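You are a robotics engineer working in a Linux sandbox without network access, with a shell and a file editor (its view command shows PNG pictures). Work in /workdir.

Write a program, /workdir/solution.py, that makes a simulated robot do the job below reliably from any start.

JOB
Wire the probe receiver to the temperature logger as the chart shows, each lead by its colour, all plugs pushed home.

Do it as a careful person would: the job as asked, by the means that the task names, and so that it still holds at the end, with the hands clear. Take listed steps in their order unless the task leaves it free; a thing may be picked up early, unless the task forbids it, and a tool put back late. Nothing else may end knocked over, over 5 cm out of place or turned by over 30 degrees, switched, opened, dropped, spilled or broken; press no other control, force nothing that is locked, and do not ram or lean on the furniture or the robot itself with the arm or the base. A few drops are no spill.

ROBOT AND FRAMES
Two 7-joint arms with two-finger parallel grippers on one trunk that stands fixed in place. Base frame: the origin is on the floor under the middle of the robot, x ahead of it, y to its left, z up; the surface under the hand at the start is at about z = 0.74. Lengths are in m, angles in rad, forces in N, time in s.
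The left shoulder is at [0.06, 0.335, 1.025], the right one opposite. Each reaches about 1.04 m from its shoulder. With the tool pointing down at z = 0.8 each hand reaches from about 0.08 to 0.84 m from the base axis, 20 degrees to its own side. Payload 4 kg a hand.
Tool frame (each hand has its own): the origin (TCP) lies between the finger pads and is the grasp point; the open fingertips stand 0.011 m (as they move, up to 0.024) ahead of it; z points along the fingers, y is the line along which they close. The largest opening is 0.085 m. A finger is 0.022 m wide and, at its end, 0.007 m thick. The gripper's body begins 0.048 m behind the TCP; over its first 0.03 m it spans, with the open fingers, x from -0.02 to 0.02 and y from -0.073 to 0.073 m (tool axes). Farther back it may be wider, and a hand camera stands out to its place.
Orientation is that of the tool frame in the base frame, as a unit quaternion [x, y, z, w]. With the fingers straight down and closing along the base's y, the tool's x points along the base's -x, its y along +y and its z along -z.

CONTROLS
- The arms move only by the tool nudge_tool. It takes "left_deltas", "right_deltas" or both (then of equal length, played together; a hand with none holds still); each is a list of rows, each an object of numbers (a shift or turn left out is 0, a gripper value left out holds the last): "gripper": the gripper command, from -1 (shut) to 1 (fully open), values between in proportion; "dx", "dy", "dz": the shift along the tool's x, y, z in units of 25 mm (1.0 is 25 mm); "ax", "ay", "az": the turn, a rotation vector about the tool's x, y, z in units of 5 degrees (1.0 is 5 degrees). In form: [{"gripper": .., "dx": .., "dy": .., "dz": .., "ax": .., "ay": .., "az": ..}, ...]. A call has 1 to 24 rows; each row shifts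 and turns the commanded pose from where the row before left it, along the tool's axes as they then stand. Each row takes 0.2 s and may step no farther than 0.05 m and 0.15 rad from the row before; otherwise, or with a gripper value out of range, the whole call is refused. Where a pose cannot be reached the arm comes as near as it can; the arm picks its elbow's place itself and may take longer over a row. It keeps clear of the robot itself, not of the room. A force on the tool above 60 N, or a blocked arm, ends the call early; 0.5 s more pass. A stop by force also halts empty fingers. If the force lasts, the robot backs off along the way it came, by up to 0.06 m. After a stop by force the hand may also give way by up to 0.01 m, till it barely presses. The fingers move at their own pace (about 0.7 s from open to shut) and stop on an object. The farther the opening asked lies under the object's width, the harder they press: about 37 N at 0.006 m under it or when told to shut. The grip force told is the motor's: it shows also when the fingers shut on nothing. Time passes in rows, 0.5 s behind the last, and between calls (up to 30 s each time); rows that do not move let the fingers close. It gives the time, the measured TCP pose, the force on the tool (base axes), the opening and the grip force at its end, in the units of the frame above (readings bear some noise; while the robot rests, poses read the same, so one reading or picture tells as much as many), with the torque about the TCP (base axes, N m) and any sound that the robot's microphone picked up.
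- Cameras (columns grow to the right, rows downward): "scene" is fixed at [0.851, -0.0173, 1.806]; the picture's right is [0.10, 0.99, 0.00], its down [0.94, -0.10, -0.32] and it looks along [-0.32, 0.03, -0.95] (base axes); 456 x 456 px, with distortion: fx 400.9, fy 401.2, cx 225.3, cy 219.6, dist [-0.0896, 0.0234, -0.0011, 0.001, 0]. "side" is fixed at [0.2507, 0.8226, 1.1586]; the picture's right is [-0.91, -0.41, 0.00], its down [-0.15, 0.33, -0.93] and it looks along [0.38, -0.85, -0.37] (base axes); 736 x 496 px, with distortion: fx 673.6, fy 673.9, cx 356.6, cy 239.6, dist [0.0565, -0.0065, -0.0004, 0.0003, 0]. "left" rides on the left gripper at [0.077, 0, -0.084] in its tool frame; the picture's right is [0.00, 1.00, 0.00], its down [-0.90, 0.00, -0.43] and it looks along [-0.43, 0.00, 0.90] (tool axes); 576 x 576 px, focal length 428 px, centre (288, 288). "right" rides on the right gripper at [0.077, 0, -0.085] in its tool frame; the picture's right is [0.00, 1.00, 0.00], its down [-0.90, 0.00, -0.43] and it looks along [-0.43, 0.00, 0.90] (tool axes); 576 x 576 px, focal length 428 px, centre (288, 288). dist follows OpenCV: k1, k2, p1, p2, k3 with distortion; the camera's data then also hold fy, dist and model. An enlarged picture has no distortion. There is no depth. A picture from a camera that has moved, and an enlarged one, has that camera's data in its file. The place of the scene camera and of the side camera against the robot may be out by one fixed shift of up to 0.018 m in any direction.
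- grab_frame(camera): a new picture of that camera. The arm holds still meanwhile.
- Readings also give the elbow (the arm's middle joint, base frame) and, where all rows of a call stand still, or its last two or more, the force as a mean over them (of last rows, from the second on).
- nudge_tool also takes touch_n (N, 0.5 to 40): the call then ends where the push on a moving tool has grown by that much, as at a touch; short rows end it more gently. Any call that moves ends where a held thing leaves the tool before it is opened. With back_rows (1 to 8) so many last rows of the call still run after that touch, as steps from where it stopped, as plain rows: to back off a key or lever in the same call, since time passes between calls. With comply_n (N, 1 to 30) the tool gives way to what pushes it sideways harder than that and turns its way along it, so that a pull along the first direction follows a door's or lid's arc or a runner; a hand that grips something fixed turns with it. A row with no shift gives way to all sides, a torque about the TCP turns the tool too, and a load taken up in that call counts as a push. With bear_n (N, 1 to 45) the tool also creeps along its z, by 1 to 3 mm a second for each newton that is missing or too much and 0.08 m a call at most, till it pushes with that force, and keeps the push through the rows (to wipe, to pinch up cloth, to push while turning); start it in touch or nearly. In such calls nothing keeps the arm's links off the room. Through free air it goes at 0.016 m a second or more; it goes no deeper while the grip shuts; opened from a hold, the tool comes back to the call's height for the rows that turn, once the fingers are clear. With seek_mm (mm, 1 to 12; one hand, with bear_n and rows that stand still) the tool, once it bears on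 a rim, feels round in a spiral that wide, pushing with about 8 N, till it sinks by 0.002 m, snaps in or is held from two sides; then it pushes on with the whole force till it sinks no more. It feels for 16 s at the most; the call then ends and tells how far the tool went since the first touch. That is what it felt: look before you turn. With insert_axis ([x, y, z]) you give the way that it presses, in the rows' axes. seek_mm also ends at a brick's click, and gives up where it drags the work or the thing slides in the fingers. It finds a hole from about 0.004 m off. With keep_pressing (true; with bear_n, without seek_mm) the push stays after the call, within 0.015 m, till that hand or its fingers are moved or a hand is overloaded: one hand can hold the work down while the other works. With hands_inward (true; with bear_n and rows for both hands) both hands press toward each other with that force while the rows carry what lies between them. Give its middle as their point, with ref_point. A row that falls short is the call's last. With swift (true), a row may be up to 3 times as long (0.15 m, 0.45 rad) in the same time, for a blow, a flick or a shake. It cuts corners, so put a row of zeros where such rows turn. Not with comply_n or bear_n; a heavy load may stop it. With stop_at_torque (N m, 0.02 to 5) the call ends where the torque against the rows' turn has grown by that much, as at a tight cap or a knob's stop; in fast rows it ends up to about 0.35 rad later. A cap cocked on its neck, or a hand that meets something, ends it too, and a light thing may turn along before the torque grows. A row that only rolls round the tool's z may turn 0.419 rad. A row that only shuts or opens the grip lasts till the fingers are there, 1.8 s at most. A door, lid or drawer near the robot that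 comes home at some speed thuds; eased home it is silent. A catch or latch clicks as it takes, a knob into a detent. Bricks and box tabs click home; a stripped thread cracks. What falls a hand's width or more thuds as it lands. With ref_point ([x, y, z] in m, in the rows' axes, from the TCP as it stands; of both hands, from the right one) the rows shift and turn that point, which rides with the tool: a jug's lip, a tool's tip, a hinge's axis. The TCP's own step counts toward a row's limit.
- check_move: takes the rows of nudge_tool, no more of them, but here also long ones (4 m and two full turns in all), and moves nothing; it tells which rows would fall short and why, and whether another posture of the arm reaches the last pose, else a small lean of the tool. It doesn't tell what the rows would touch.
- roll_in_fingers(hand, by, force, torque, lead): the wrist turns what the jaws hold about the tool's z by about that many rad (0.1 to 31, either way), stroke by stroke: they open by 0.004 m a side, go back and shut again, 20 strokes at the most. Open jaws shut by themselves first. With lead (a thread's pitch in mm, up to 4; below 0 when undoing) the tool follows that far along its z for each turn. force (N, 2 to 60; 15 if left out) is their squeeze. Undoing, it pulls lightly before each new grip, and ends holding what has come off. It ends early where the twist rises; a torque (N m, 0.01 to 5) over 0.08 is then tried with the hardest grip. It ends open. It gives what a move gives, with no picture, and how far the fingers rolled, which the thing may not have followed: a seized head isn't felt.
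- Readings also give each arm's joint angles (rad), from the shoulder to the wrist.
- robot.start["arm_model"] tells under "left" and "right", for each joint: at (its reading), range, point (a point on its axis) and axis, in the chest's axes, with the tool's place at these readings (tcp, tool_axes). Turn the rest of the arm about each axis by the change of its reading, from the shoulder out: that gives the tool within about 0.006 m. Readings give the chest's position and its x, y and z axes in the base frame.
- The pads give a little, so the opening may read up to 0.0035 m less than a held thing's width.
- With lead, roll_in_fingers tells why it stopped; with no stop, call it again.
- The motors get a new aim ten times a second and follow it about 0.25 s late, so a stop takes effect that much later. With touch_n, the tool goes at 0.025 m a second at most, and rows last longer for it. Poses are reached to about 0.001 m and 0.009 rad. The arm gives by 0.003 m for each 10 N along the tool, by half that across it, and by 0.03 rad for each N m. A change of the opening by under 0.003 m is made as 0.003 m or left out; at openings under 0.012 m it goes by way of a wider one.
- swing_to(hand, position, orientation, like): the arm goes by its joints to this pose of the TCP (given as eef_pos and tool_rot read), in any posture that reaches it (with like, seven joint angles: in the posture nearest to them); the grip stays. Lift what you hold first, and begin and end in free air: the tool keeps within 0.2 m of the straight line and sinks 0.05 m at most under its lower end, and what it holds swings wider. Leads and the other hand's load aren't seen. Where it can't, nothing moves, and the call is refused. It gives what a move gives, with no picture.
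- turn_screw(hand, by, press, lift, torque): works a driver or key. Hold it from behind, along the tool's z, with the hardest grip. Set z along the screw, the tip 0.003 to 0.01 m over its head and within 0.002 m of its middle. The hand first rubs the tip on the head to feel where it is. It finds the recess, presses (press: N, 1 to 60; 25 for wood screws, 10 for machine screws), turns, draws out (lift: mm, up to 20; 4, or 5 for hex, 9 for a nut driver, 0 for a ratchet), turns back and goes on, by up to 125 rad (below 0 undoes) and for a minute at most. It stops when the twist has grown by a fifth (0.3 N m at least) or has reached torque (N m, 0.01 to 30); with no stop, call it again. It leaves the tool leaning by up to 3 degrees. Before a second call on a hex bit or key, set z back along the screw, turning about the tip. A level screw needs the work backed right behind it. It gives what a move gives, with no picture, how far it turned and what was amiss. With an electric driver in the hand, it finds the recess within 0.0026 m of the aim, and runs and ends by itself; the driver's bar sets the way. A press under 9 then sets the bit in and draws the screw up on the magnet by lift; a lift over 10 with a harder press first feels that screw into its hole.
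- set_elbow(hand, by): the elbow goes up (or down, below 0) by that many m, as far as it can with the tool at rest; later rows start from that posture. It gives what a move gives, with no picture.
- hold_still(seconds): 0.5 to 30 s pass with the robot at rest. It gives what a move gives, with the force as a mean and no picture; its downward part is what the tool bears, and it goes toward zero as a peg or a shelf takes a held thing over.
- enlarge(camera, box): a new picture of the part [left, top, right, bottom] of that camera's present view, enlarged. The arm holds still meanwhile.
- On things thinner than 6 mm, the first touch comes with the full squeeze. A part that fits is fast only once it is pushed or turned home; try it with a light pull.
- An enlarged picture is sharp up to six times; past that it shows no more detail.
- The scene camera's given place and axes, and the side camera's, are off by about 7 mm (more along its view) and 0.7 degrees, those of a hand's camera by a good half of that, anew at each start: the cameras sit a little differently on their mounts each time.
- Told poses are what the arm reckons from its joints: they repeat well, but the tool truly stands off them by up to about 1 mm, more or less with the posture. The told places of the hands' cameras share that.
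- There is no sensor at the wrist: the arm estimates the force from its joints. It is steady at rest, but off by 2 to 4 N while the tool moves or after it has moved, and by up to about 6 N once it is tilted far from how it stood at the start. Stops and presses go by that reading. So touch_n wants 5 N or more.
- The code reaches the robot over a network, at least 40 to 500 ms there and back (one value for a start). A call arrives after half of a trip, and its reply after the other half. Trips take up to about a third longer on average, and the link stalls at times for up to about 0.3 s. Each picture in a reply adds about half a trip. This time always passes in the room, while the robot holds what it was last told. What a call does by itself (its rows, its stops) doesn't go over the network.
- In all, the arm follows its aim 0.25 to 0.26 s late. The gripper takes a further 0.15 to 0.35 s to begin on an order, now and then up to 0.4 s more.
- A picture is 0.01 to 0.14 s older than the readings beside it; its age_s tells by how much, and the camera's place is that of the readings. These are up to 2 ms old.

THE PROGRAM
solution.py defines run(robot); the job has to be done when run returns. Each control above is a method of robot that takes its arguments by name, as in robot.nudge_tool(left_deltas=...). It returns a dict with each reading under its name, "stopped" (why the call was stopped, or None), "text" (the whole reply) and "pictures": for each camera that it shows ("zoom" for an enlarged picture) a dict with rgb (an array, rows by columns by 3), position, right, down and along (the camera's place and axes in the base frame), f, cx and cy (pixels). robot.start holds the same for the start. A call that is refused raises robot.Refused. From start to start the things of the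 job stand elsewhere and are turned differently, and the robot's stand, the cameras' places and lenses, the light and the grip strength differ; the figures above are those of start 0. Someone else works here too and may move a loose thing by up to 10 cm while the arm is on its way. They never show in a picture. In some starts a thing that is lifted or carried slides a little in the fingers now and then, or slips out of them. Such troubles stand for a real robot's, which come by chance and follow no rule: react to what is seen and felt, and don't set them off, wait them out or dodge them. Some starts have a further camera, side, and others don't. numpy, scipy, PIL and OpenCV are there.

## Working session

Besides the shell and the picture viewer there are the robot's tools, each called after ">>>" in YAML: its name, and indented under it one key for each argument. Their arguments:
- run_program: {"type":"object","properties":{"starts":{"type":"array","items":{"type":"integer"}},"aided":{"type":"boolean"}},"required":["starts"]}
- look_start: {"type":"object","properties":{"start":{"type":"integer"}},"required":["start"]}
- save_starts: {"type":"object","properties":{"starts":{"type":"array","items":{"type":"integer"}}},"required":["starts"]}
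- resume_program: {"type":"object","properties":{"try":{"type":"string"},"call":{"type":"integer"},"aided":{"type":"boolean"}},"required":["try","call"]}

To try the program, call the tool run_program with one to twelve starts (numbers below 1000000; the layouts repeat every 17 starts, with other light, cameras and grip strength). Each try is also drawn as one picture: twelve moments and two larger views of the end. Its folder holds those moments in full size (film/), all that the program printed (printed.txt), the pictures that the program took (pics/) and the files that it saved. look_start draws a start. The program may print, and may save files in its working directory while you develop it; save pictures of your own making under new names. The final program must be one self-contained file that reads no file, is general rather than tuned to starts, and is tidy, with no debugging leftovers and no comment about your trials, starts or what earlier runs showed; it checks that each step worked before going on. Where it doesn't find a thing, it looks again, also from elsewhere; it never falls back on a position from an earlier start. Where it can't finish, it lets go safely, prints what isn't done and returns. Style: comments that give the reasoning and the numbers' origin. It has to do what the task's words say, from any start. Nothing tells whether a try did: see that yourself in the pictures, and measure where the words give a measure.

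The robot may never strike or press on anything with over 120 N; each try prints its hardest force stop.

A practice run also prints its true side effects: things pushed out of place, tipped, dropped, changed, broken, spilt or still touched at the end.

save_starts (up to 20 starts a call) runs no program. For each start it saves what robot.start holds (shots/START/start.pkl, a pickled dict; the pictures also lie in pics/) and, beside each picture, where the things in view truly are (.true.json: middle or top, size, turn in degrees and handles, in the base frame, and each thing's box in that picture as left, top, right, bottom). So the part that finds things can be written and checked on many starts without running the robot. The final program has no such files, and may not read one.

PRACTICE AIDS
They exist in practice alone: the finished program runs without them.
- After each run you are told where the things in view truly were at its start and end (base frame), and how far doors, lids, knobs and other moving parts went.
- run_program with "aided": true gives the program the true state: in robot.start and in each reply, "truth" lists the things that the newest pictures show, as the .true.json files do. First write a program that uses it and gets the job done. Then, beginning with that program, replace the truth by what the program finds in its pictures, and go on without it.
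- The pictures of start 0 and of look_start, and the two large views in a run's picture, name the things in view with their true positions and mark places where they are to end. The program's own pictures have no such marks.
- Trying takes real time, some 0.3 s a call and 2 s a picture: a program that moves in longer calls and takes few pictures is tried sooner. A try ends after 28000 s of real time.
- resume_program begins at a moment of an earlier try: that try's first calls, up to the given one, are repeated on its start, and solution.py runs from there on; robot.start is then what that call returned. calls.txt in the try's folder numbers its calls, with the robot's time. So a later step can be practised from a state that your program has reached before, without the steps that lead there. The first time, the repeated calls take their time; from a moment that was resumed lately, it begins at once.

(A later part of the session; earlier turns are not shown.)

View /workdir/v/a.png

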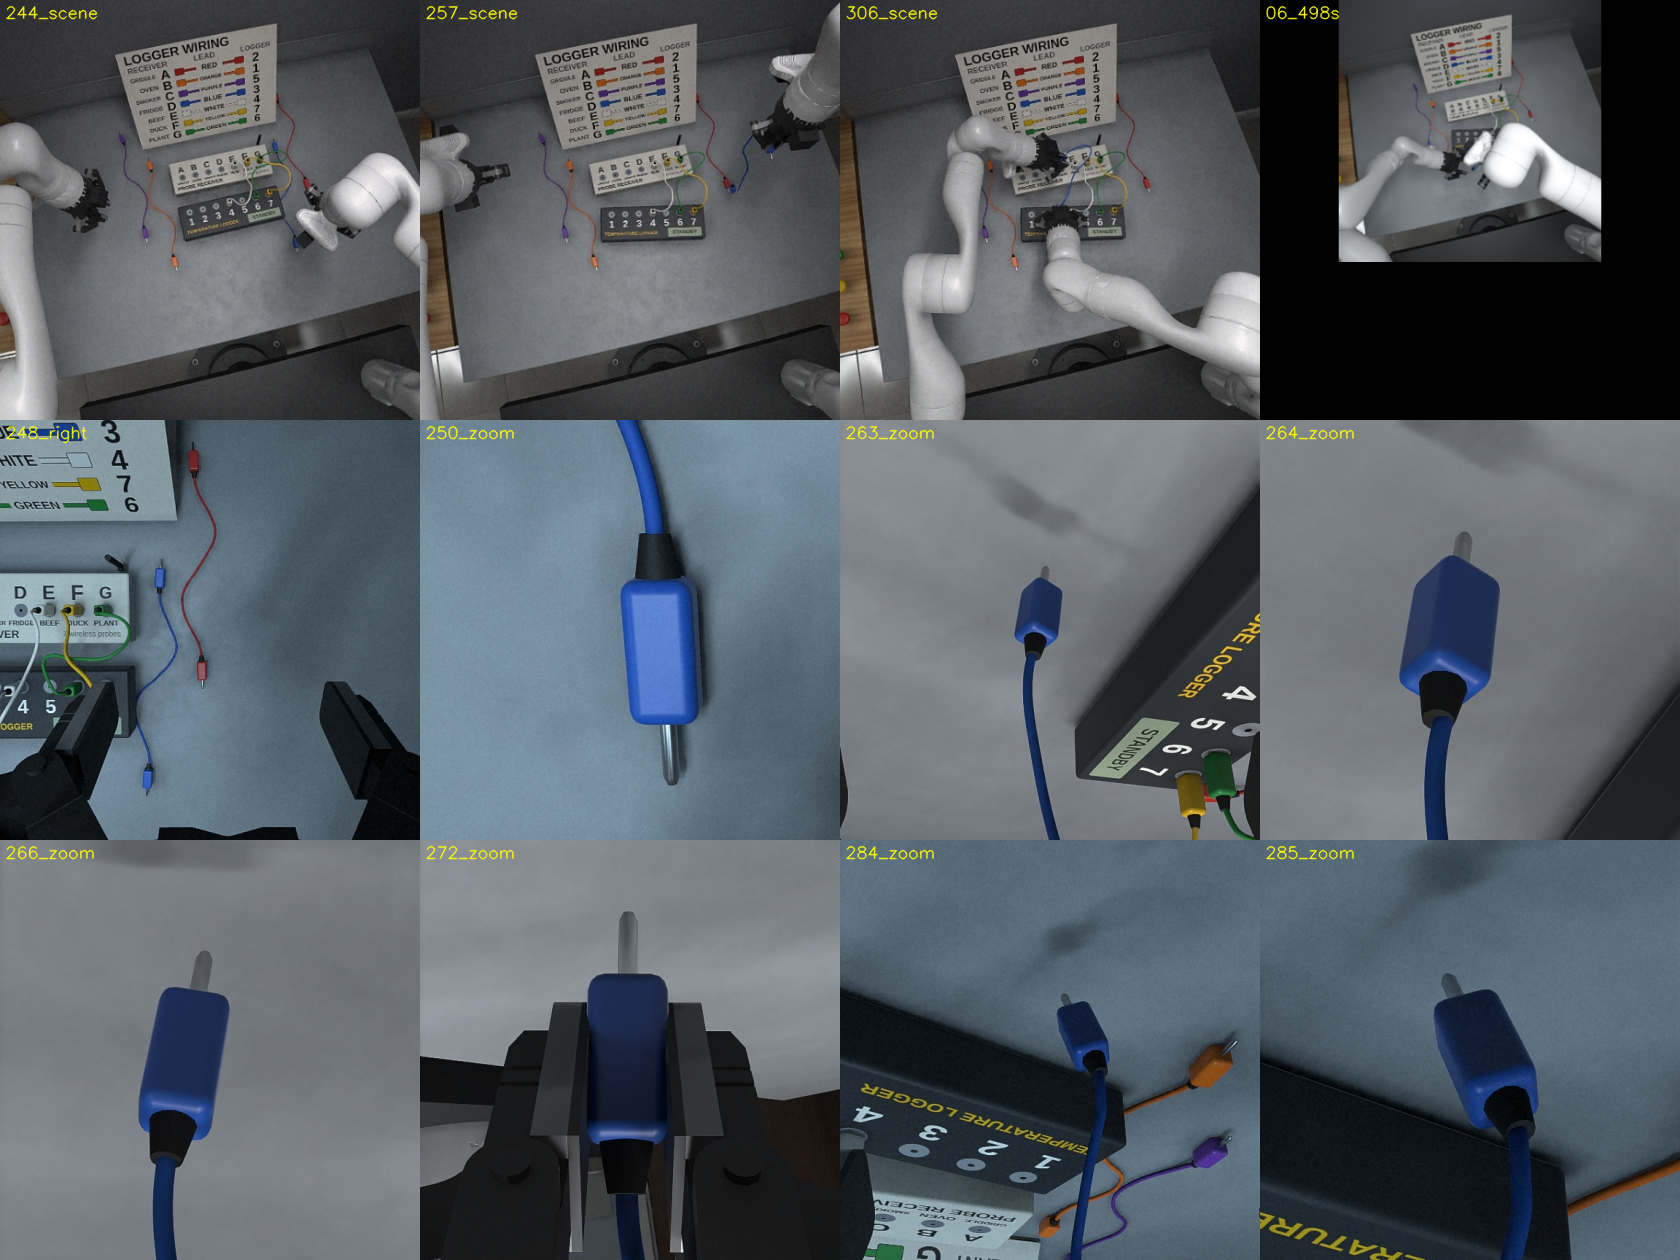

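```bash
cd /workdir; wc -l src/*.py; cat build.sh; cat src/a_base.py
```

```text
  167 src/a_base.py
  153 src/b_sockets.py
  292 src/d_plugs.py
   84 src/e_chart.py
   83 src/l_holds.py
   69 src/l_k_bench.py
  143 src/m_arm.py
  719 src/n_job.py
 1710 total
#!/bin/sh
cd /workdir && cat src/*.py > solution.py && python -m py_compile solution.py
from collections import namedtuple
from itertools import product

import cv2
import numpy as np
from scipy.linalg import block_diag
from scipy.optimize import least_squares, linear_sum_assignment
from scipy.spatial.transform import Rotation

UP = np.array([0.0, 0.0, 1.0])
HANDS = ("left", "right")
OTHER = {"left": "right", "right": "left"}
SIDE = {"left": 1.0, "right": -1.0}

TABLE_Z = 0.74
BOX_HEIGHT = 0.041
SOCKETS = 7
PITCH = 0.038
RING_RADIUS = 0.009
CAMERA_AT = np.array([0.077, 0.0, -0.084])
CAMERA_AXES = np.array([[0, 1, 0], [-0.903, 0, -0.43], [-0.43, 0, 0.903]]).T
FOCAL = 428
WIDE_OPEN = 0.085
FAULTS = ["lift", "lane1 left", "moved", "front right", "station", "lane2 right", "rows", "holder", "lane2 left", "lane1 right", "front left", "lane0 right"][:0]  # DEV
np.set_printoptions(precision=4, suppress=True, linewidth=220)  # DEV


def log(*a):  # DEV
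    print(*a, file=open("trace.txt", "a"))  # DEV


def unit(v):
    v = np.asarray(v, float)
    return v / np.linalg.norm(v)


def heading(degrees):
    a = np.radians(degrees)
    return np.array([np.cos(a), np.sin(a), 0.0])


def azimuth(v):
    return float(np.degrees(np.arctan2(v[1], v[0])))


def wrap(degrees, about=0.0):
    return (degrees - about + 180.0) % 360.0 - 180.0 + about


def turn(rotvec):
    return Rotation.from_rotvec(rotvec).as_matrix()


def rotvec(matrix):
    return Rotation.from_matrix(matrix).as_rotvec()


def tool_axes(yaw, lean=0.0):
    """Fingers down with the camera toward `yaw`; `lean` lays the wrist over to that side."""
    side, a = heading(yaw), np.radians(lean)
    z = -UP * np.cos(a) - side * np.sin(a)
    x = side * np.cos(a) - UP * np.sin(a)
    return np.column_stack([x, np.cross(z, x), z])


class Camera:
    """What is learnt about a hand's camera: its colour gain and its mounting error (shift, then turn)."""

    def __init__(self, picture):
        # The upper half of a hand's first picture is mostly grey table, which is scaled to 110.
        self.gain = 110 / np.maximum(np.median(picture["rgb"][:300].reshape(-1, 3), 0), 1)
        self.mount = np.zeros(6)


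class View:
    """A picture, freed of its camera's colour cast, with the pinhole model that goes with it."""

    def __init__(self, picture, camera):
        self.camera = camera
        self.rgb = (picture["rgb"] * camera.gain).astype(np.float32)
        self.size = np.array(self.rgb.shape[1::-1])
        # The told centre counts from the picture's corner, OpenCV from the first pixel's middle.
        self.K = np.array([[picture["f"], 0, picture["cx"] - 0.5], [0, picture["f"], picture["cy"] - 0.5], [0, 0, 1]])
        u, _, vt = np.linalg.svd(np.column_stack([picture[k] for k in ("right", "down", "along")]))
        self.told = np.asarray(picture["position"], float), u @ vt
        self.blurred = {}
        self.correct()

    def correct(self):
        position, axes = self.told
        self.position = position + axes @ self.camera.mount[:3]
        self.axes = axes @ turn(self.camera.mount[3:])

    def smoothed(self, step):
        """The picture smoothed for sampling every `step` pixels, and the step in colour that its grain still makes."""
        level = max(0, int(round(2 * np.log2(2 * step))))
        if level not in self.blurred:
            image = cv2.GaussianBlur(self.rgb, (0, 0), 0.5 * 2 ** (level / 2))
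            coarse = image[::2 + level, ::2 + level]
            # Second differences leave smooth shading out; they are root three times as noisy as first ones.
            rough = np.linalg.norm(np.diff(coarse, 2, axis=1), axis=-1)
            self.blurred[level] = image, np.percentile(rough, 30) / 0.77 / np.sqrt(3)
        return self.blurred[level]

    def project(self, points):
        c = (np.asarray(points) - self.position) @ self.axes @ self.K.T
        return c[..., :2] / np.maximum(c[..., 2:], 1e-3)

    def ray(self, pixels):
        pixels = np.asarray(pixels, float)
        d = np.concatenate([pixels, np.ones(pixels.shape[:-1] + (1,))], -1)
        d = d @ np.linalg.inv(self.K).T @ self.axes.T
        return d / np.linalg.norm(d, axis=-1, keepdims=True)

    def at_height(self, pixels, z):
        d = self.ray(pixels)
        return self.position + d * (z - self.position[2]) / d[..., 2:]

    def flatten(self, origin, across, down, size, image=None):
        """Resamples the plane whose pixel (column, row) lies at origin + column*across + row*down."""
        H = self.K @ self.axes.T @ np.column_stack([across, down, origin - self.position])
        flags = cv2.INTER_LINEAR | cv2.WARP_INVERSE_MAP
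        flat = cv2.warpPerspective(self.rgb if image is None else image, H, size, flags=flags)
        seen = cv2.warpPerspective(np.full(self.rgb.shape[:2], 255, np.uint8), H, size, flags=flags) == 255
        columns, rows = np.arange(size[0]), np.arange(size[1])[:, None]
        return flat, seen & (H[2, 0] * columns + H[2, 1] * rows + H[2, 2] > 0)


class Plan:
    """A level rectangle seen from above, upright for the robot: x runs up, y to the left."""

    def __init__(self, low, high, z, step):
        self.origin = np.array([high[0], high[1], z])
        self.across, self.down = np.array([0, -step, 0.0]), np.array([-step, 0, 0.0])
        self.size = int((high[1] - low[1]) / step) + 1, int((high[0] - low[0]) / step) + 1
        self.step = step

    def draw(self, view, image=None):
        return view.flatten(self.origin, self.across, self.down, self.size, image)

    def place(self, pixels):
        pixels = np.asarray(pixels, float)
        return self.origin + pixels[..., :1] * self.across + pixels[..., 1:] * self.down

    def pixel(self, points):
        d = self.origin - np.asarray(points, float)
        return np.stack([d[..., 1], d[..., 0]], -1) / self.step


def sample(image, pixels):
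    """Bilinear samples of an image at an array of (column, row)."""
    flat = np.asarray(pixels, np.float32).reshape(-1, 2)
    count = len(flat)
    flat = np.concatenate([flat, np.zeros((-count % 1024, 2), np.float32)]).reshape(-1, 1024, 2)
    got = cv2.remap(image, flat, None, cv2.INTER_LINEAR, borderMode=cv2.BORDER_REPLICATE)
    return got.reshape((-1,) + image.shape[2:])[:count].reshape(np.shape(pixels)[:-1] + image.shape[2:])


def grey(rgb):
    return rgb.astype(np.float32).mean(-1)


def peaks(score, least, spacing):
    """(column, row) of the local maxima of a score map, the best first."""
    top = cv2.dilate(score, np.ones((spacing, spacing), np.uint8))
    rows, columns = np.nonzero((score >= top) & (score > least))
    return np.column_stack([columns, rows])[np.argsort(-score[rows, columns])]
```

```bash
cd /workdir; cat src/n_job.py | head -420
```

```text
# ---------------------------------------------------------------- the job

# The left hand serves the receiver from its left end, as the chart stands behind it, and the right hand the logger
# from the front. Headings are in degrees: at the sockets from the box's own, at the station from the robot's.
BOX = {"left": "receiver", "right": "logger"}
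SOCKET_HEADING = {"left": 90, "right": 180}
STATION_HEADING = {"left": 78, "right": 184}
# The headings between which a hand can hold a hanging lead without meeting the other arm, and its lean there.
HOLDING = {"left": (-100, 10, -10), "right": (110, 210, 0)}
# With its rolling joints at zero an arm can turn the hand equally far either way.
POSTURE = [0, 0.44, 0, 1.24, 0, 1.07, 0]
EMPTY = 0.009  # fingers closer than this hold no plug, which is 0.014 m wide
LOOPS_Z = TABLE_Z + 0.2  # the wired leads arch up to about 0.18 m over the table
Grasp = namedtuple("Grasp", "doubt hand plug crosswise")


class Trouble(Exception):
    """A step did not work out."""


def rest_pose(hand):
    """Clear of everything, with the camera on the hand's own half of the table."""
    return eye_pose(np.array([0.68, 0.31 * SIDE[hand], TABLE_Z]), 0, -22, 0.45)


class Job:
    def __init__(self, robot):
        self.robot, self.arms = robot, Arms(robot)
        self.bench = None
        self.station = None  # the place on the table over which leads are handed over
        self.colour = None  # of the lead in hand
        self.tried = []  # where picks of this lead began
        self.takers = []  # the hands that have tried to take its hanging plug
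        self.held = {}  # {hand: its plug, in the tool's frame}
        self.snapped = set()  # the hands whose plugs were heard to snap in
        self.offsets = {hand: [np.zeros(3)] for hand in HANDS}  # where pins went in, from where the sockets were seen
        self.done = []  # DEV

    def go(self, paths, slack=0.002, **options):
        """Moves, and raises Trouble unless the hands end within `slack` of their goals with their plugs."""
        arrived = self.arms.move(paths, **options)
        if any(self.arms.width(hand) < EMPTY for hand in self.held):
            raise Trouble("a plug left the fingers")
        if self.arms.reading["stopped"]:
            raise Trouble("a move was stopped")
        if not arrived and any(self.arms.miss(hand, path[-1]) > slack for hand, path in paths.items()):
            raise Trouble("a pose is out of reach")

    def park(self, hands):
        self.go({hand: [rest_pose(hand)] for hand in hands}, slack=np.inf, opening=WIDE_OPEN)
        # Rows let the elbow drift, which would in the end run a joint into its stop.
        for hand in hands:
            if abs(np.subtract(self.arms.reading[hand + "_joint angles"], POSTURE)).max() > 0.3:
                self.arms.swing(hand, rest_pose(hand), POSTURE)

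    # ---- looking over the bench

    def survey(self, shift):
        """Measures both rows of sockets and the cameras' mounts, and reads the chart; `shift` varies the views."""
        arms, z, rings = self.arms, TABLE_Z + BOX_HEIGHT, []

        def sight(hand, pose):
            self.go({hand: [within_reach(hand, pose)]}, slack=0.1)
            view = arms.look(hand)
            rings.extend(find_rings(view, middle[:2] - (0.18, 0.3), middle[:2] + (0.18, 0.3), z))
            return view

        # The first pictures say roughly where to look; failing that, it is the middle of the arms' reach.
        first = [View(self.robot.start["pictures"][hand], arms.cameras[hand]) for hand in HANDS]
        seen = [ring for view in first for ring in find_rings(view, (0.4, -0.35), (0.85, 0.35), z)]
        places = [ring.place for ring in seen if ring.box == "logger"]
        middle = (np.median(places, 0) + [0.02, 0, 0] if len(places) > 3 else np.array([0.6, 0, z])) + shift
        for hand in HANDS:
            arms.swing(hand, rest_pose(hand), POSTURE)
        tops = [sight("left", eye_pose(middle, 0, -10, 0.33 + np.linalg.norm(shift)))]
        rows = {box: whole_row([ring for ring in rings if ring.box == box]) for box in BOX.values()}
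        if None in rows.values():
            raise Trouble("a row of sockets is not wholly in view")
        # Views at different headings and leans tell a mounting error from the boxes' place.
        middle = (rows["logger"].centre + rows["receiver"].centre) / 2
        tops.append(sight("left", eye_pose(middle, 90, 0, 0.30)))
        sight("left", eye_pose(middle, 90, LEAN, 0.24))
        self.park(["left"])
        tops.append(sight("right", eye_pose(middle, 20, -20, 0.32)))
        tops.append(sight("right", eye_pose(middle, 100, -8, 0.30)))
        sight("right", eye_pose(middle, 180, 0, 0.30))
        # Two views of the chart, so that the fingers hide no line in both.
        charts = [sight("right", (middle + [-0.09, y, 0.18] + shift / 2, tool_axes(180, LEAN + 3))) for y in (0, -0.07)]
        sight("right", eye_pose(middle, 180, LEAN, 0.24))
        self.turn_back(middle)
        rows = adjust(rings, rows, list(arms.cameras.values()))
        log("ROWS", [(r.centre.tolist(), float(r.yaw)) for r in rows.values()], "MOUNT", [c.mount.tolist() for c in arms.cameras.values()])  # DEV
        if not sightings_agree(rings, rows):
            raise Trouble("a box was moved between the views")
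        for view in tops + charts:
            view.correct()
        lines = [line for view in charts for line in chart_lines(view, rows["receiver"])]
        wiring = read_chart(lines, {box: [socket_labels(view, rows[box], box) for view in tops] for box in rows})
        log(wiring)  # DEV
        if wiring is None:
            raise Trouble("the chart cannot be read")
        prints = {box: np.median([top_print(view, rows[box], box) for view in tops], 0) for box in rows}
        self.bench = Bench(rows, prints, wiring)

    def turn_back(self, middle):
        """Takes the right hand halfway between its rest and its views from the front, where it has room to turn."""
        self.go({"right": [within_reach("right", eye_pose(middle - [0.05, 0.15, 0], 100, 0, 0.36))]}, slack=0.1)

    def look_at_boxes(self):
        """Finds the boxes anew with the left hand's camera; with a lead in the hands, the right one keeps near."""
        look = within_reach("left", eye_pose(self.bench.middle, 90, 5, 0.4))
        paths = {"left": [look]}
        if self.held:
            paths["right"] = [(look[0] + [-0.17, -0.12, -0.02], tool_axes(175, LEAN))]
        self.go(paths, slack=0.05, step=0.025)
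        self.bench.follow(self.arms.look("left"))

    def overview(self):
        """Parks the hands and gives their pictures, after making sure where the boxes stand."""
        self.park(HANDS)
        views = [self.arms.look(hand) for hand in HANDS]
        if not self.bench.unmoved(views):
            self.look_at_boxes()
            self.park(["left"])
        return views

    def show(self, what, plug):  # DEV
        t = [x for x in self.arms.last_truth or [] if x["name"] == self.colour + " plug"]  # DEV
        t = min(t, key=lambda x: np.linalg.norm(x["centre"] - plug.centre), default=None)  # DEV
        mid = plug.centre + 0.003 * plug.axis  # DEV
        log(what, self.colour, plug.centre, plug.axis, "tilt %.1f roll %.0f score %.2f" % (np.degrees(np.arccos(-plug.axis[2])), azimuth(plug.axes[:, 0]) % 90, plug.score), t and ("TRUE", ((mid - t["centre"]) * 1000).round(1), t["yaw"], t.get("tilt")))  # DEV

    def fault(self, name, hand=None):  # DEV
        if not FAULTS or (self.colour, "once") in self.__dict__.setdefault("faulted", []):  # DEV
            return False  # DEV
        seed = int(self.robot.start["left_eef_pos"][0] * 1e4)  # DEV
        what = FAULTS[(seed + len(self.done)) % len(FAULTS)].split()  # DEV
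        if what[0] != name:  # DEV
            return False  # DEV
        self.faulted.append((self.colour, "once"))  # DEV
        hand = what[1] if what[1:] else hand  # DEV
        log("FAULT", self.arms.reading["clock"], what, hand)  # DEV
        if hand:  # DEV
            self.arms.grip([hand], 0.03)  # DEV
            self.robot.hold_still(seconds=0.5)  # DEV
            self.arms.grip([hand], 0)  # DEV
            raise Trouble("injected slip")  # DEV
        return True  # DEV

    # ---- picking a lead up

    def grasps(self, plug):
        """The possible ways to pick a plug up, each with a measure of what speaks against it."""
        if plug.score < SEEN or self.bench.clearance(plug.centre) < 0.005:
            return
        failures = sum(np.linalg.norm(plug.centre - place) < 0.015 for place in self.tried)
        for crosswise in (False, True):
            pose = pick_pose(plug, crosswise)
            hand = min(HANDS, key=lambda hand: np.linalg.norm(reach(hand, pose)))
            arm, room = reach(hand, pose), self.bench.room(pose)
            # The wrist cannot bend far enough to come from behind a plug that points at its shoulder.
            if room > 0 and 0.3 < np.linalg.norm(arm) < 0.72 and (crosswise or unit(arm) @ plug.axis > -0.2):
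                # A crosswise hold costs a second hand-over; 0.01 m of room or a score of 0.75 counts as much.
                doubt = 0.3 * crosswise + 30 * max(0.02 - room, 0) + 2 * max(0.9 - plug.score, 0)
                doubt += 0.25 * failures + 2.5 * np.linalg.norm(self.bench.berth(pose))
                yield Grasp(doubt, hand, plug, crosswise)

    def find(self):
        """The best grasp on the lead; while there is only a doubtful one, the table's edges are searched too."""
        left, right = self.overview()
        self.station = self.bench.free_station()
        plugs = lying_plugs(left, self.colour, (0.3, 0), (1.05, 0.65))
        plugs += lying_plugs(right, self.colour, (0.3, -0.65), (1.05, 0))
        further = [(0.42, 0.1), (0.42, -0.1), (0.85, 0.38), (0.85, -0.38), (0.45, 0.38), (0.45, -0.38)]
        while True:
            grasps = sorted((grasp for plug in plugs for grasp in self.grasps(plug)), key=lambda grasp: grasp.doubt)
            for g in grasps[:4]:  # DEV
                if g.plug.score > 0.5: self.show("LYING %.2f %s %s room %.3f" % (g.doubt, g.hand, "cross" if g.crosswise else "along", self.bench.room(pick_pose(g.plug, g.crosswise))), g.plug)  # DEV
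            if grasps and (grasps[0].doubt < 0.7 or not further):
                return grasps[0]
            if not further:
                raise Trouble("no plug of the lead is to be seen")
            x, y = further.pop(0)
            hand = "left" if y > 0 else "right"
            self.go({hand: [eye_pose(np.array([x, y, TABLE_Z]), 0, -25 if x > 0.6 else -10, 0.4)]}, slack=0.1)
            plugs += lying_plugs(self.arms.look(hand), self.colour, (x - 0.25, y - 0.27), (x + 0.25, y + 0.27))
            self.park([hand])

    def pick(self):
        arms = self.arms
        _, hand, plug, crosswise = self.find()
        self.tried.append(plug.centre)
        if self.fault("moved"):  # DEV
            plug = Plug(plug.centre + [-0.03, 0.05 * SIDE[hand], 0], plug.axes)  # DEV
        # Near wired leads the hand comes down wide of them and slides in low, so that no finger enters a loop.
        wide = self.bench.berth(pick_pose(plug, crosswise))
        log("   berth", wide)  # DEV
        above = shifted(backed(pick_pose(plug, crosswise), 0.05), 0.04 * UP + wide)
        self.go({hand: [shifted(above, 0.12 * UP), above]}, slack=0.02, opening=0.04)
        plug = fit_lying(arms.look(hand, plug.centre), plug, self.colour, spread=(-0.004, 0, 0.004))
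        self.show("CLOSE", plug)  # DEV
        if plug.score < SEEN:
            raise Trouble("the plug is no longer there")
        pose = pick_pose(plug, crosswise)
        # 5 mm of play a side covers the plug's place and still keeps neighbouring cords out of the jaws.
        self.go({hand: [shifted(pose, 0.025 * UP + wide), shifted(pose, 0.02 * UP)]}, step=0.015, opening=0.024)
        self.go({hand: [pose]}, step=0.004, touch_n=10)
        arms.grip([hand], 0)
        if abs(arms.width(hand) - 2 * BODY[0]) > 0.0015:
            raise Trouble("the fingers missed the plug")
        self.held[hand] = plug.into(arms.pose(hand))
        self.go({hand: [shifted(pose, 0.03 * UP), shifted(pose, 0.05 * UP + wide)]}, step=0.012)
        if not crosswise:
            self.measure_held(hand)

    def measure_held(self, hand):
        pose = self.arms.pose(hand)
        view = self.arms.look(hand, self.held[hand].out_of(pose).centre, 0.036)
        self.held[hand] = fit_held(view, pose, self.held[hand], self.colour)
        held = self.held[hand]  # DEV
        log("HELD", hand, "in tool", (held.centre * 1000).round(1), "tip", (held.tip * 1000).round(1), "angle %.1f" % lean_of(held), "clear %.1f" % (1000 * (BODY[2] - (FINGER_CORNERS[1] - held.centre) @ held.axis)), "score %.2f" % held.score, "width", self.arms.width(hand), fit_for_socket(held))  # DEV

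    # ---- handing the other plug over

    def hang_over(self, hand, place, axes):
        """Hangs the lead with its free pin 0.03 m over that place; gives the pose in which the pin would touch."""
        held, (position, now) = self.held[hand], self.arms.pose(hand)
        touching, upright = hanging_pose(held, axes, place), tool_axes(yaw_of(now))
        high = touching[0][2] + 0.09  # the free pin then clears the plugs that stand in the boxes
        # The hand is set upright before it turns: leaning outward, its wrist would be out of reach.
        if position[2] > LOOPS_Z:
            self.go({hand: [(np.r_[touching[0][:2], min(position[2], high)], upright)]}, slack=0.05, step=0.02)
        elif np.linalg.norm((position - place)[:2]) < 0.12:
            self.go({hand: [(touching[0] - 0.06 * UP, upright)]}, slack=0.02, step=0.02)
        else:
            # It is lifted over its own middle, so that it drags nothing along, and carried round the boxes.
            # Far out, the hand has to tilt for the arm to reach that height.
            x, y, _ = position - 0.17 * held.out_of((position, now)).axis
            x, y = np.clip(x, 0.52, 0.8), SIDE[hand] * max(SIDE[hand] * y, 0.2)
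            tilt = turn([0, -2.7 * max(x - 0.58, 0), 0])
            top = within_reach(hand, (np.array([x, y, high]), tilt @ upright))
            self.go({hand: [shifted(top, -0.15 * UP), top]}, slack=0.02, step=0.025)
            self.robot.grab_frame(camera="scene")  # DEV
            self.fault("lift", hand)  # DEV
            corner = np.array([place[0] + 0.04, SIDE[hand] * max(0.22, SIDE[hand] * place[1]), high])
            self.go({hand: [(corner, axes), shifted(touching, 0.09 * UP)]}, slack=0.02, step=0.02)
        self.go({hand: [shifted(touching, 0.03 * UP)]}, slack=0.01, step=0.02)
        self.fault("station", hand)  # DEV
        return touching

    def holding_axes(self, hand, turned):
        """The holder's axes at a hand-over. A twisted cord curls round the fingers once it is plugged in."""
        if abs(lean_of(self.held[hand])) > 70:
            # A crosswise hold is given up before that, so only room for the other hand counts.
            return tool_axes(40 * SIDE[hand] * np.sign(self.held[hand].axis[0]) + turned)
        # Bending a straight cord into an arch mirrors the heading of its one end in the arch's plane.
        plane = azimuth(self.socket("left") - self.socket("right"))
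        yaw = STATION_HEADING[OTHER[hand]] + 2 * plane - sum(self.socket_heading(each) for each in HANDS)
        low, high, lean = HOLDING[hand]
        return tool_axes(np.clip(np.clip(wrap(yaw - 10, (low + high) / 2), low, high) + turned, low, high), lean)

    def way_in(self, hand):
        """From a hand's own side to the station, passing wide of a lead that hangs there."""
        gate = self.station + 0.16 * heading(90 if hand == "left" else 228) + 0.16 * UP
        return [(self.station + [0.03, 0.22 * SIDE[hand], 0.2], tool_axes(STATION_HEADING[hand] - 30, 10)),
                (gate, tool_axes(STATION_HEADING[hand], 15))]

    def sight_hanging(self, hand, touching):
        """Stills the lead that the other hand holds, and measures its free plug from two sides."""
        arms, expected = self.arms, self.station + 0.055 * UP
        look = eye_pose(expected, STATION_HEADING[hand] + 17, 30, 0.24)
        self.go({hand: self.way_in(hand) + [look]}, slack=0.05, opening=WIDE_OPEN)
        # The table stops the swinging, and a lift of under 0.01 m a second does not set it off again.
        lift = [shifted(touching, rise * UP) for rise in (-0.03, -0.02, 0.01, 0.028)]
        self.go({OTHER[hand]: lift}, step=(0.02, 0.005, 0.0015, 0.003))
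        guess = find_hanging(arms.look(hand, expected, 0.085), self.colour, expected)
        if guess is None or guess.score < SEEN:
            raise Trouble("the hanging plug is not to be seen")
        self.show("GUESS", guess)  # DEV
        first = arms.look(hand, guess.centre)
        self.go({hand: [eye_pose(guess.centre, STATION_HEADING[hand] - 17, 32, 0.23)]}, slack=0.05)
        plug = fit_hanging([first, arms.look(hand, guess.centre)], guess, self.colour)
        self.show("HANG", plug)  # DEV
        # A kinked cord may tilt it; past 55 degrees it more likely lies on something.
        if plug.score < SEEN or -plug.axis[2] < np.cos(np.radians(55)):
            raise Trouble("the plug does not hang free")
        return plug

    def take_hanging(self, hand):
        """Takes the free plug in the hold that it needs for a socket."""
        arms, holder = self.arms, OTHER[hand]
        # At each new try the lead is turned, so that a kinked end shows another side.
        turned = (0, 45, -45)[self.takers.count(hand) % 3]
        self.takers.append(hand)
        plug = self.sight_hanging(hand, self.hang_over(holder, self.station, self.holding_axes(holder, turned)))

        def askew(yaw):
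            # The pads turn the square plug flat, which twists the cord, and so does a change of heading.
            return abs(wrap(4 * (azimuth(plug.axes[:, 0]) - yaw))) / 4 + 0.4 * abs(yaw - STATION_HEADING[hand])

        for yaw in sorted(STATION_HEADING[hand] + np.arange(-24, 25, 6), key=askew):
            # The hand keeps nearer its usual lean than a tilted plug would have it: upright it would meet the cord.
            toward = np.degrees(np.arcsin(plug.axis @ heading(yaw)))
            pose = hold_pose(plug, heading(yaw), LEAN + np.clip(toward - 8, 0, 10) + np.clip(toward + 20, -8, 0))
            path = [shifted(pose, 0.05 * heading(yaw) + 0.02 * UP), shifted(pose, 0.03 * heading(yaw)), pose]
            room = min((pose[0] + HULL @ pose[1].T)[:, 2].min() - TABLE_Z, *map(self.bench.room, path))
            log("   room %.3f" % room)  # DEV
            if room > 0.008 and arms.can_move({hand: path}):
                break
        else:
            raise Trouble("the hanging plug is out of reach")
        log("   yaw", yaw, "askew", askew(yaw), "toward", toward)  # DEV
        self.go({hand: path[:2]}, opening=0.04)
        self.go({hand: [pose]}, step=0.01)
        arms.grip([hand], 0)
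        # Caught by its corners the plug reads up to 0.02 m, until it turns flat.
        if not 0.011 < arms.width(hand) < 0.02:
            raise Trouble("the fingers missed the plug")
        held = plug.into(arms.pose(hand))
        self.held[hand] = Plug.along(held.centre * [1, 0, 1], held.axis * [1, 0, 1], np.array([0, 1.0, 0]))
        self.measure_held(hand)
        self.fault("holder", holder)  # DEV

    def put_down(self, hand):
        """Lets go of one plug just above the table, while the other hand keeps its end with little slack."""
        arms, keeper = self.arms, OTHER[hand]
        pose, out = arms.pose(hand), np.array([0, SIDE[hand], 0])
        # A plug that hangs at the cord's full length is low already.
        if pose[0][2] > arms.pose(keeper)[0][2] - 0.15:
            low = over_table((self.station + 0.13 * out, pose[1]), 0.02)
            above = np.r_[low[0][:2], min(pose[0][2], low[0][2] + 0.19)], low[1]
            aside = self.station - 0.06 * out + 0.1 * UP, tool_axes(STATION_HEADING[keeper], LEAN)
            first = arms.pose(keeper)[0] + 0.025 * UP, aside[1]
            paths = {hand: [shifted(pose, 0.03 * out), above, low], keeper: [first, aside, aside]}
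            self.go(paths, slack=0.02, step=0.025)
        del self.held[hand]
        self.withdraw(hand)

    def lay_down(self, hand):
        """Lays the lead out across the station, the free plug first, and lets go of it."""
        out = np.array([0, SIDE[hand], 0])
        axes = laying_axes(self.held[hand], azimuth(-out))
        self.hang_over(hand, self.station + 0.15 * out, axes)
        end = over_table((self.station - 0.15 * out, axes), 0.005)
        path = [shifted(end, 0.14 * out + 0.2 * UP), shifted(end, 0.04 * out + 0.04 * UP), end]
        self.go({hand: path}, slack=0.02, step=(0.02, 0.02, 0.01))
        # Held by this plug the lead could not be handed over, so the next pick is to prefer the other.
        self.tried.append(self.held.pop(hand).out_of(end).centre)
        self.arms.grip([hand], 0.03)
        self.go({hand: [shifted(end, 0.05 * UP), shifted(end, 0.22 * UP + 0.15 * out)]}, slack=0.05, step=0.025)
        self.robot.grab_frame(camera="scene")  # DEV

    # ---- plugging in

    def socket(self, hand):
        return self.bench.socket(self.colour, BOX[hand])

    def socket_heading(self, hand):
        """Square to the box, or turned toward the shoulder if the arm is too short to hover 0.185 m over it so."""
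        for yaw in self.bench.rows[BOX[hand]].yaw + SOCKET_HEADING[hand] + np.arange(0, 36, 5):
            hovering = self.socket(hand) + 0.185 * UP + 0.012 * heading(yaw), tool_axes(yaw, LEAN)
            if np.linalg.norm(reach(hand, hovering)) < 0.72:
                break
        return yaw

    def socket_pose(self, hand, height):
        """The pin upright, that high over its socket. Earlier pins tell by how much this hand's aim is off."""
        axes = tool_axes(self.socket_heading(hand), lean_of(self.held[hand]))
        return self.socket(hand) + np.median(self.offsets[hand], 0) + height * UP - axes @ self.held[hand].tip, axes

    def pin(self, hand):
        """Where the pin's tip is, from the middle of its socket."""
        return self.held[hand].out_of(self.arms.pose(hand)).tip - self.socket(hand)

    def carry_to_front(self):
        """Both plugs side by side over the station, above the height of the loops."""
        self.go({"right": [(self.station + [0.01, -0.05, 0.215], tool_axes(175, LEAN))],
                 "left": [(self.station + [0.085, 0.09, 0.215], tool_axes(STATION_HEADING["left"], LEAN))]},
                slack=0.02, step=0.02)

    def lanes(self):
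        """The way to the sockets in three stages: before the logger, at its socket, and at both sockets."""
        logger = self.bench.rows["logger"]
        # At 0.03 m the pins clear the bodies of other plugs, and the fingers pass under the loops.
        ends = {hand: self.socket_pose(hand, 0.03) for hand in HANDS}
        # The right one starts 0.1 m before its socket, or as far as the folding of its elbow allows.
        fronts = [length * heading(self.socket_heading("right")) for length in np.linspace(0.1, 0, 6)]
        front = next((front for front in fronts if np.linalg.norm(reach("right", shifted(ends["right"], front))) > 0.26),
                     fronts[-1])
        gate = shifted(ends["right"], front)
        # The left plug keeps above the loops and within 0.2 m of the right one, which leaves the cord its bends.
        span, over = self.socket("left") - self.socket("right"), 0.11 * UP
        escort = shifted(ends["left"], front - span + 0.11 * logger.ahead + 0.06 * logger.left + over)
        sides = [length * heading(self.socket_heading("left")) for length in np.linspace(0.07, 0, 8)]
        side = next((side for side in sides if np.linalg.norm(span + side + over) < 0.2), sides[-1])
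        return ({"left": [escort], "right": [shifted(gate, 0.1 * UP)]},
                {"left": [escort, shifted(ends["left"], side + over)], "right": [gate, ends["right"]]},
                {"left": [shifted(ends["left"], side), ends["left"]], "right": [ends["right"]] * 2})

    def sight_socket(self, hand):
        """Corrects a row by the ring that the hand is bound for; tells whether the ring is there."""
        rows, box, socket = self.bench.rows, BOX[hand], self.socket(hand)
        rings = find_rings(self.arms.look(hand, socket, 0.05), socket[:2] - 0.03, socket[:2] + 0.03, socket[2])
        log("RING", hand, [(r.box, ((r.place - socket) * 1000).round(1)) for r in rings])  # DEV
        for ring in rings:
            if ring.box == box and np.linalg.norm(ring.place - socket) < 0.007:
                rows[box] = Row(*rows[box].centre + ring.place - socket, rows[box].yaw)
                return True
        return False

    def skim_in(self, wary):
        """Brings the plugs over their sockets; if `wary`, it gives up where a socket is not seen in its place.

        They come in low and level and push loops aside: fingers that come from above get inside a loop, and
        drag the box along as they leave.
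        """
        for stage, hand in enumerate(("right", "left")):
            self.go(self.lanes()[stage], slack=0.004, step=0.018)
```

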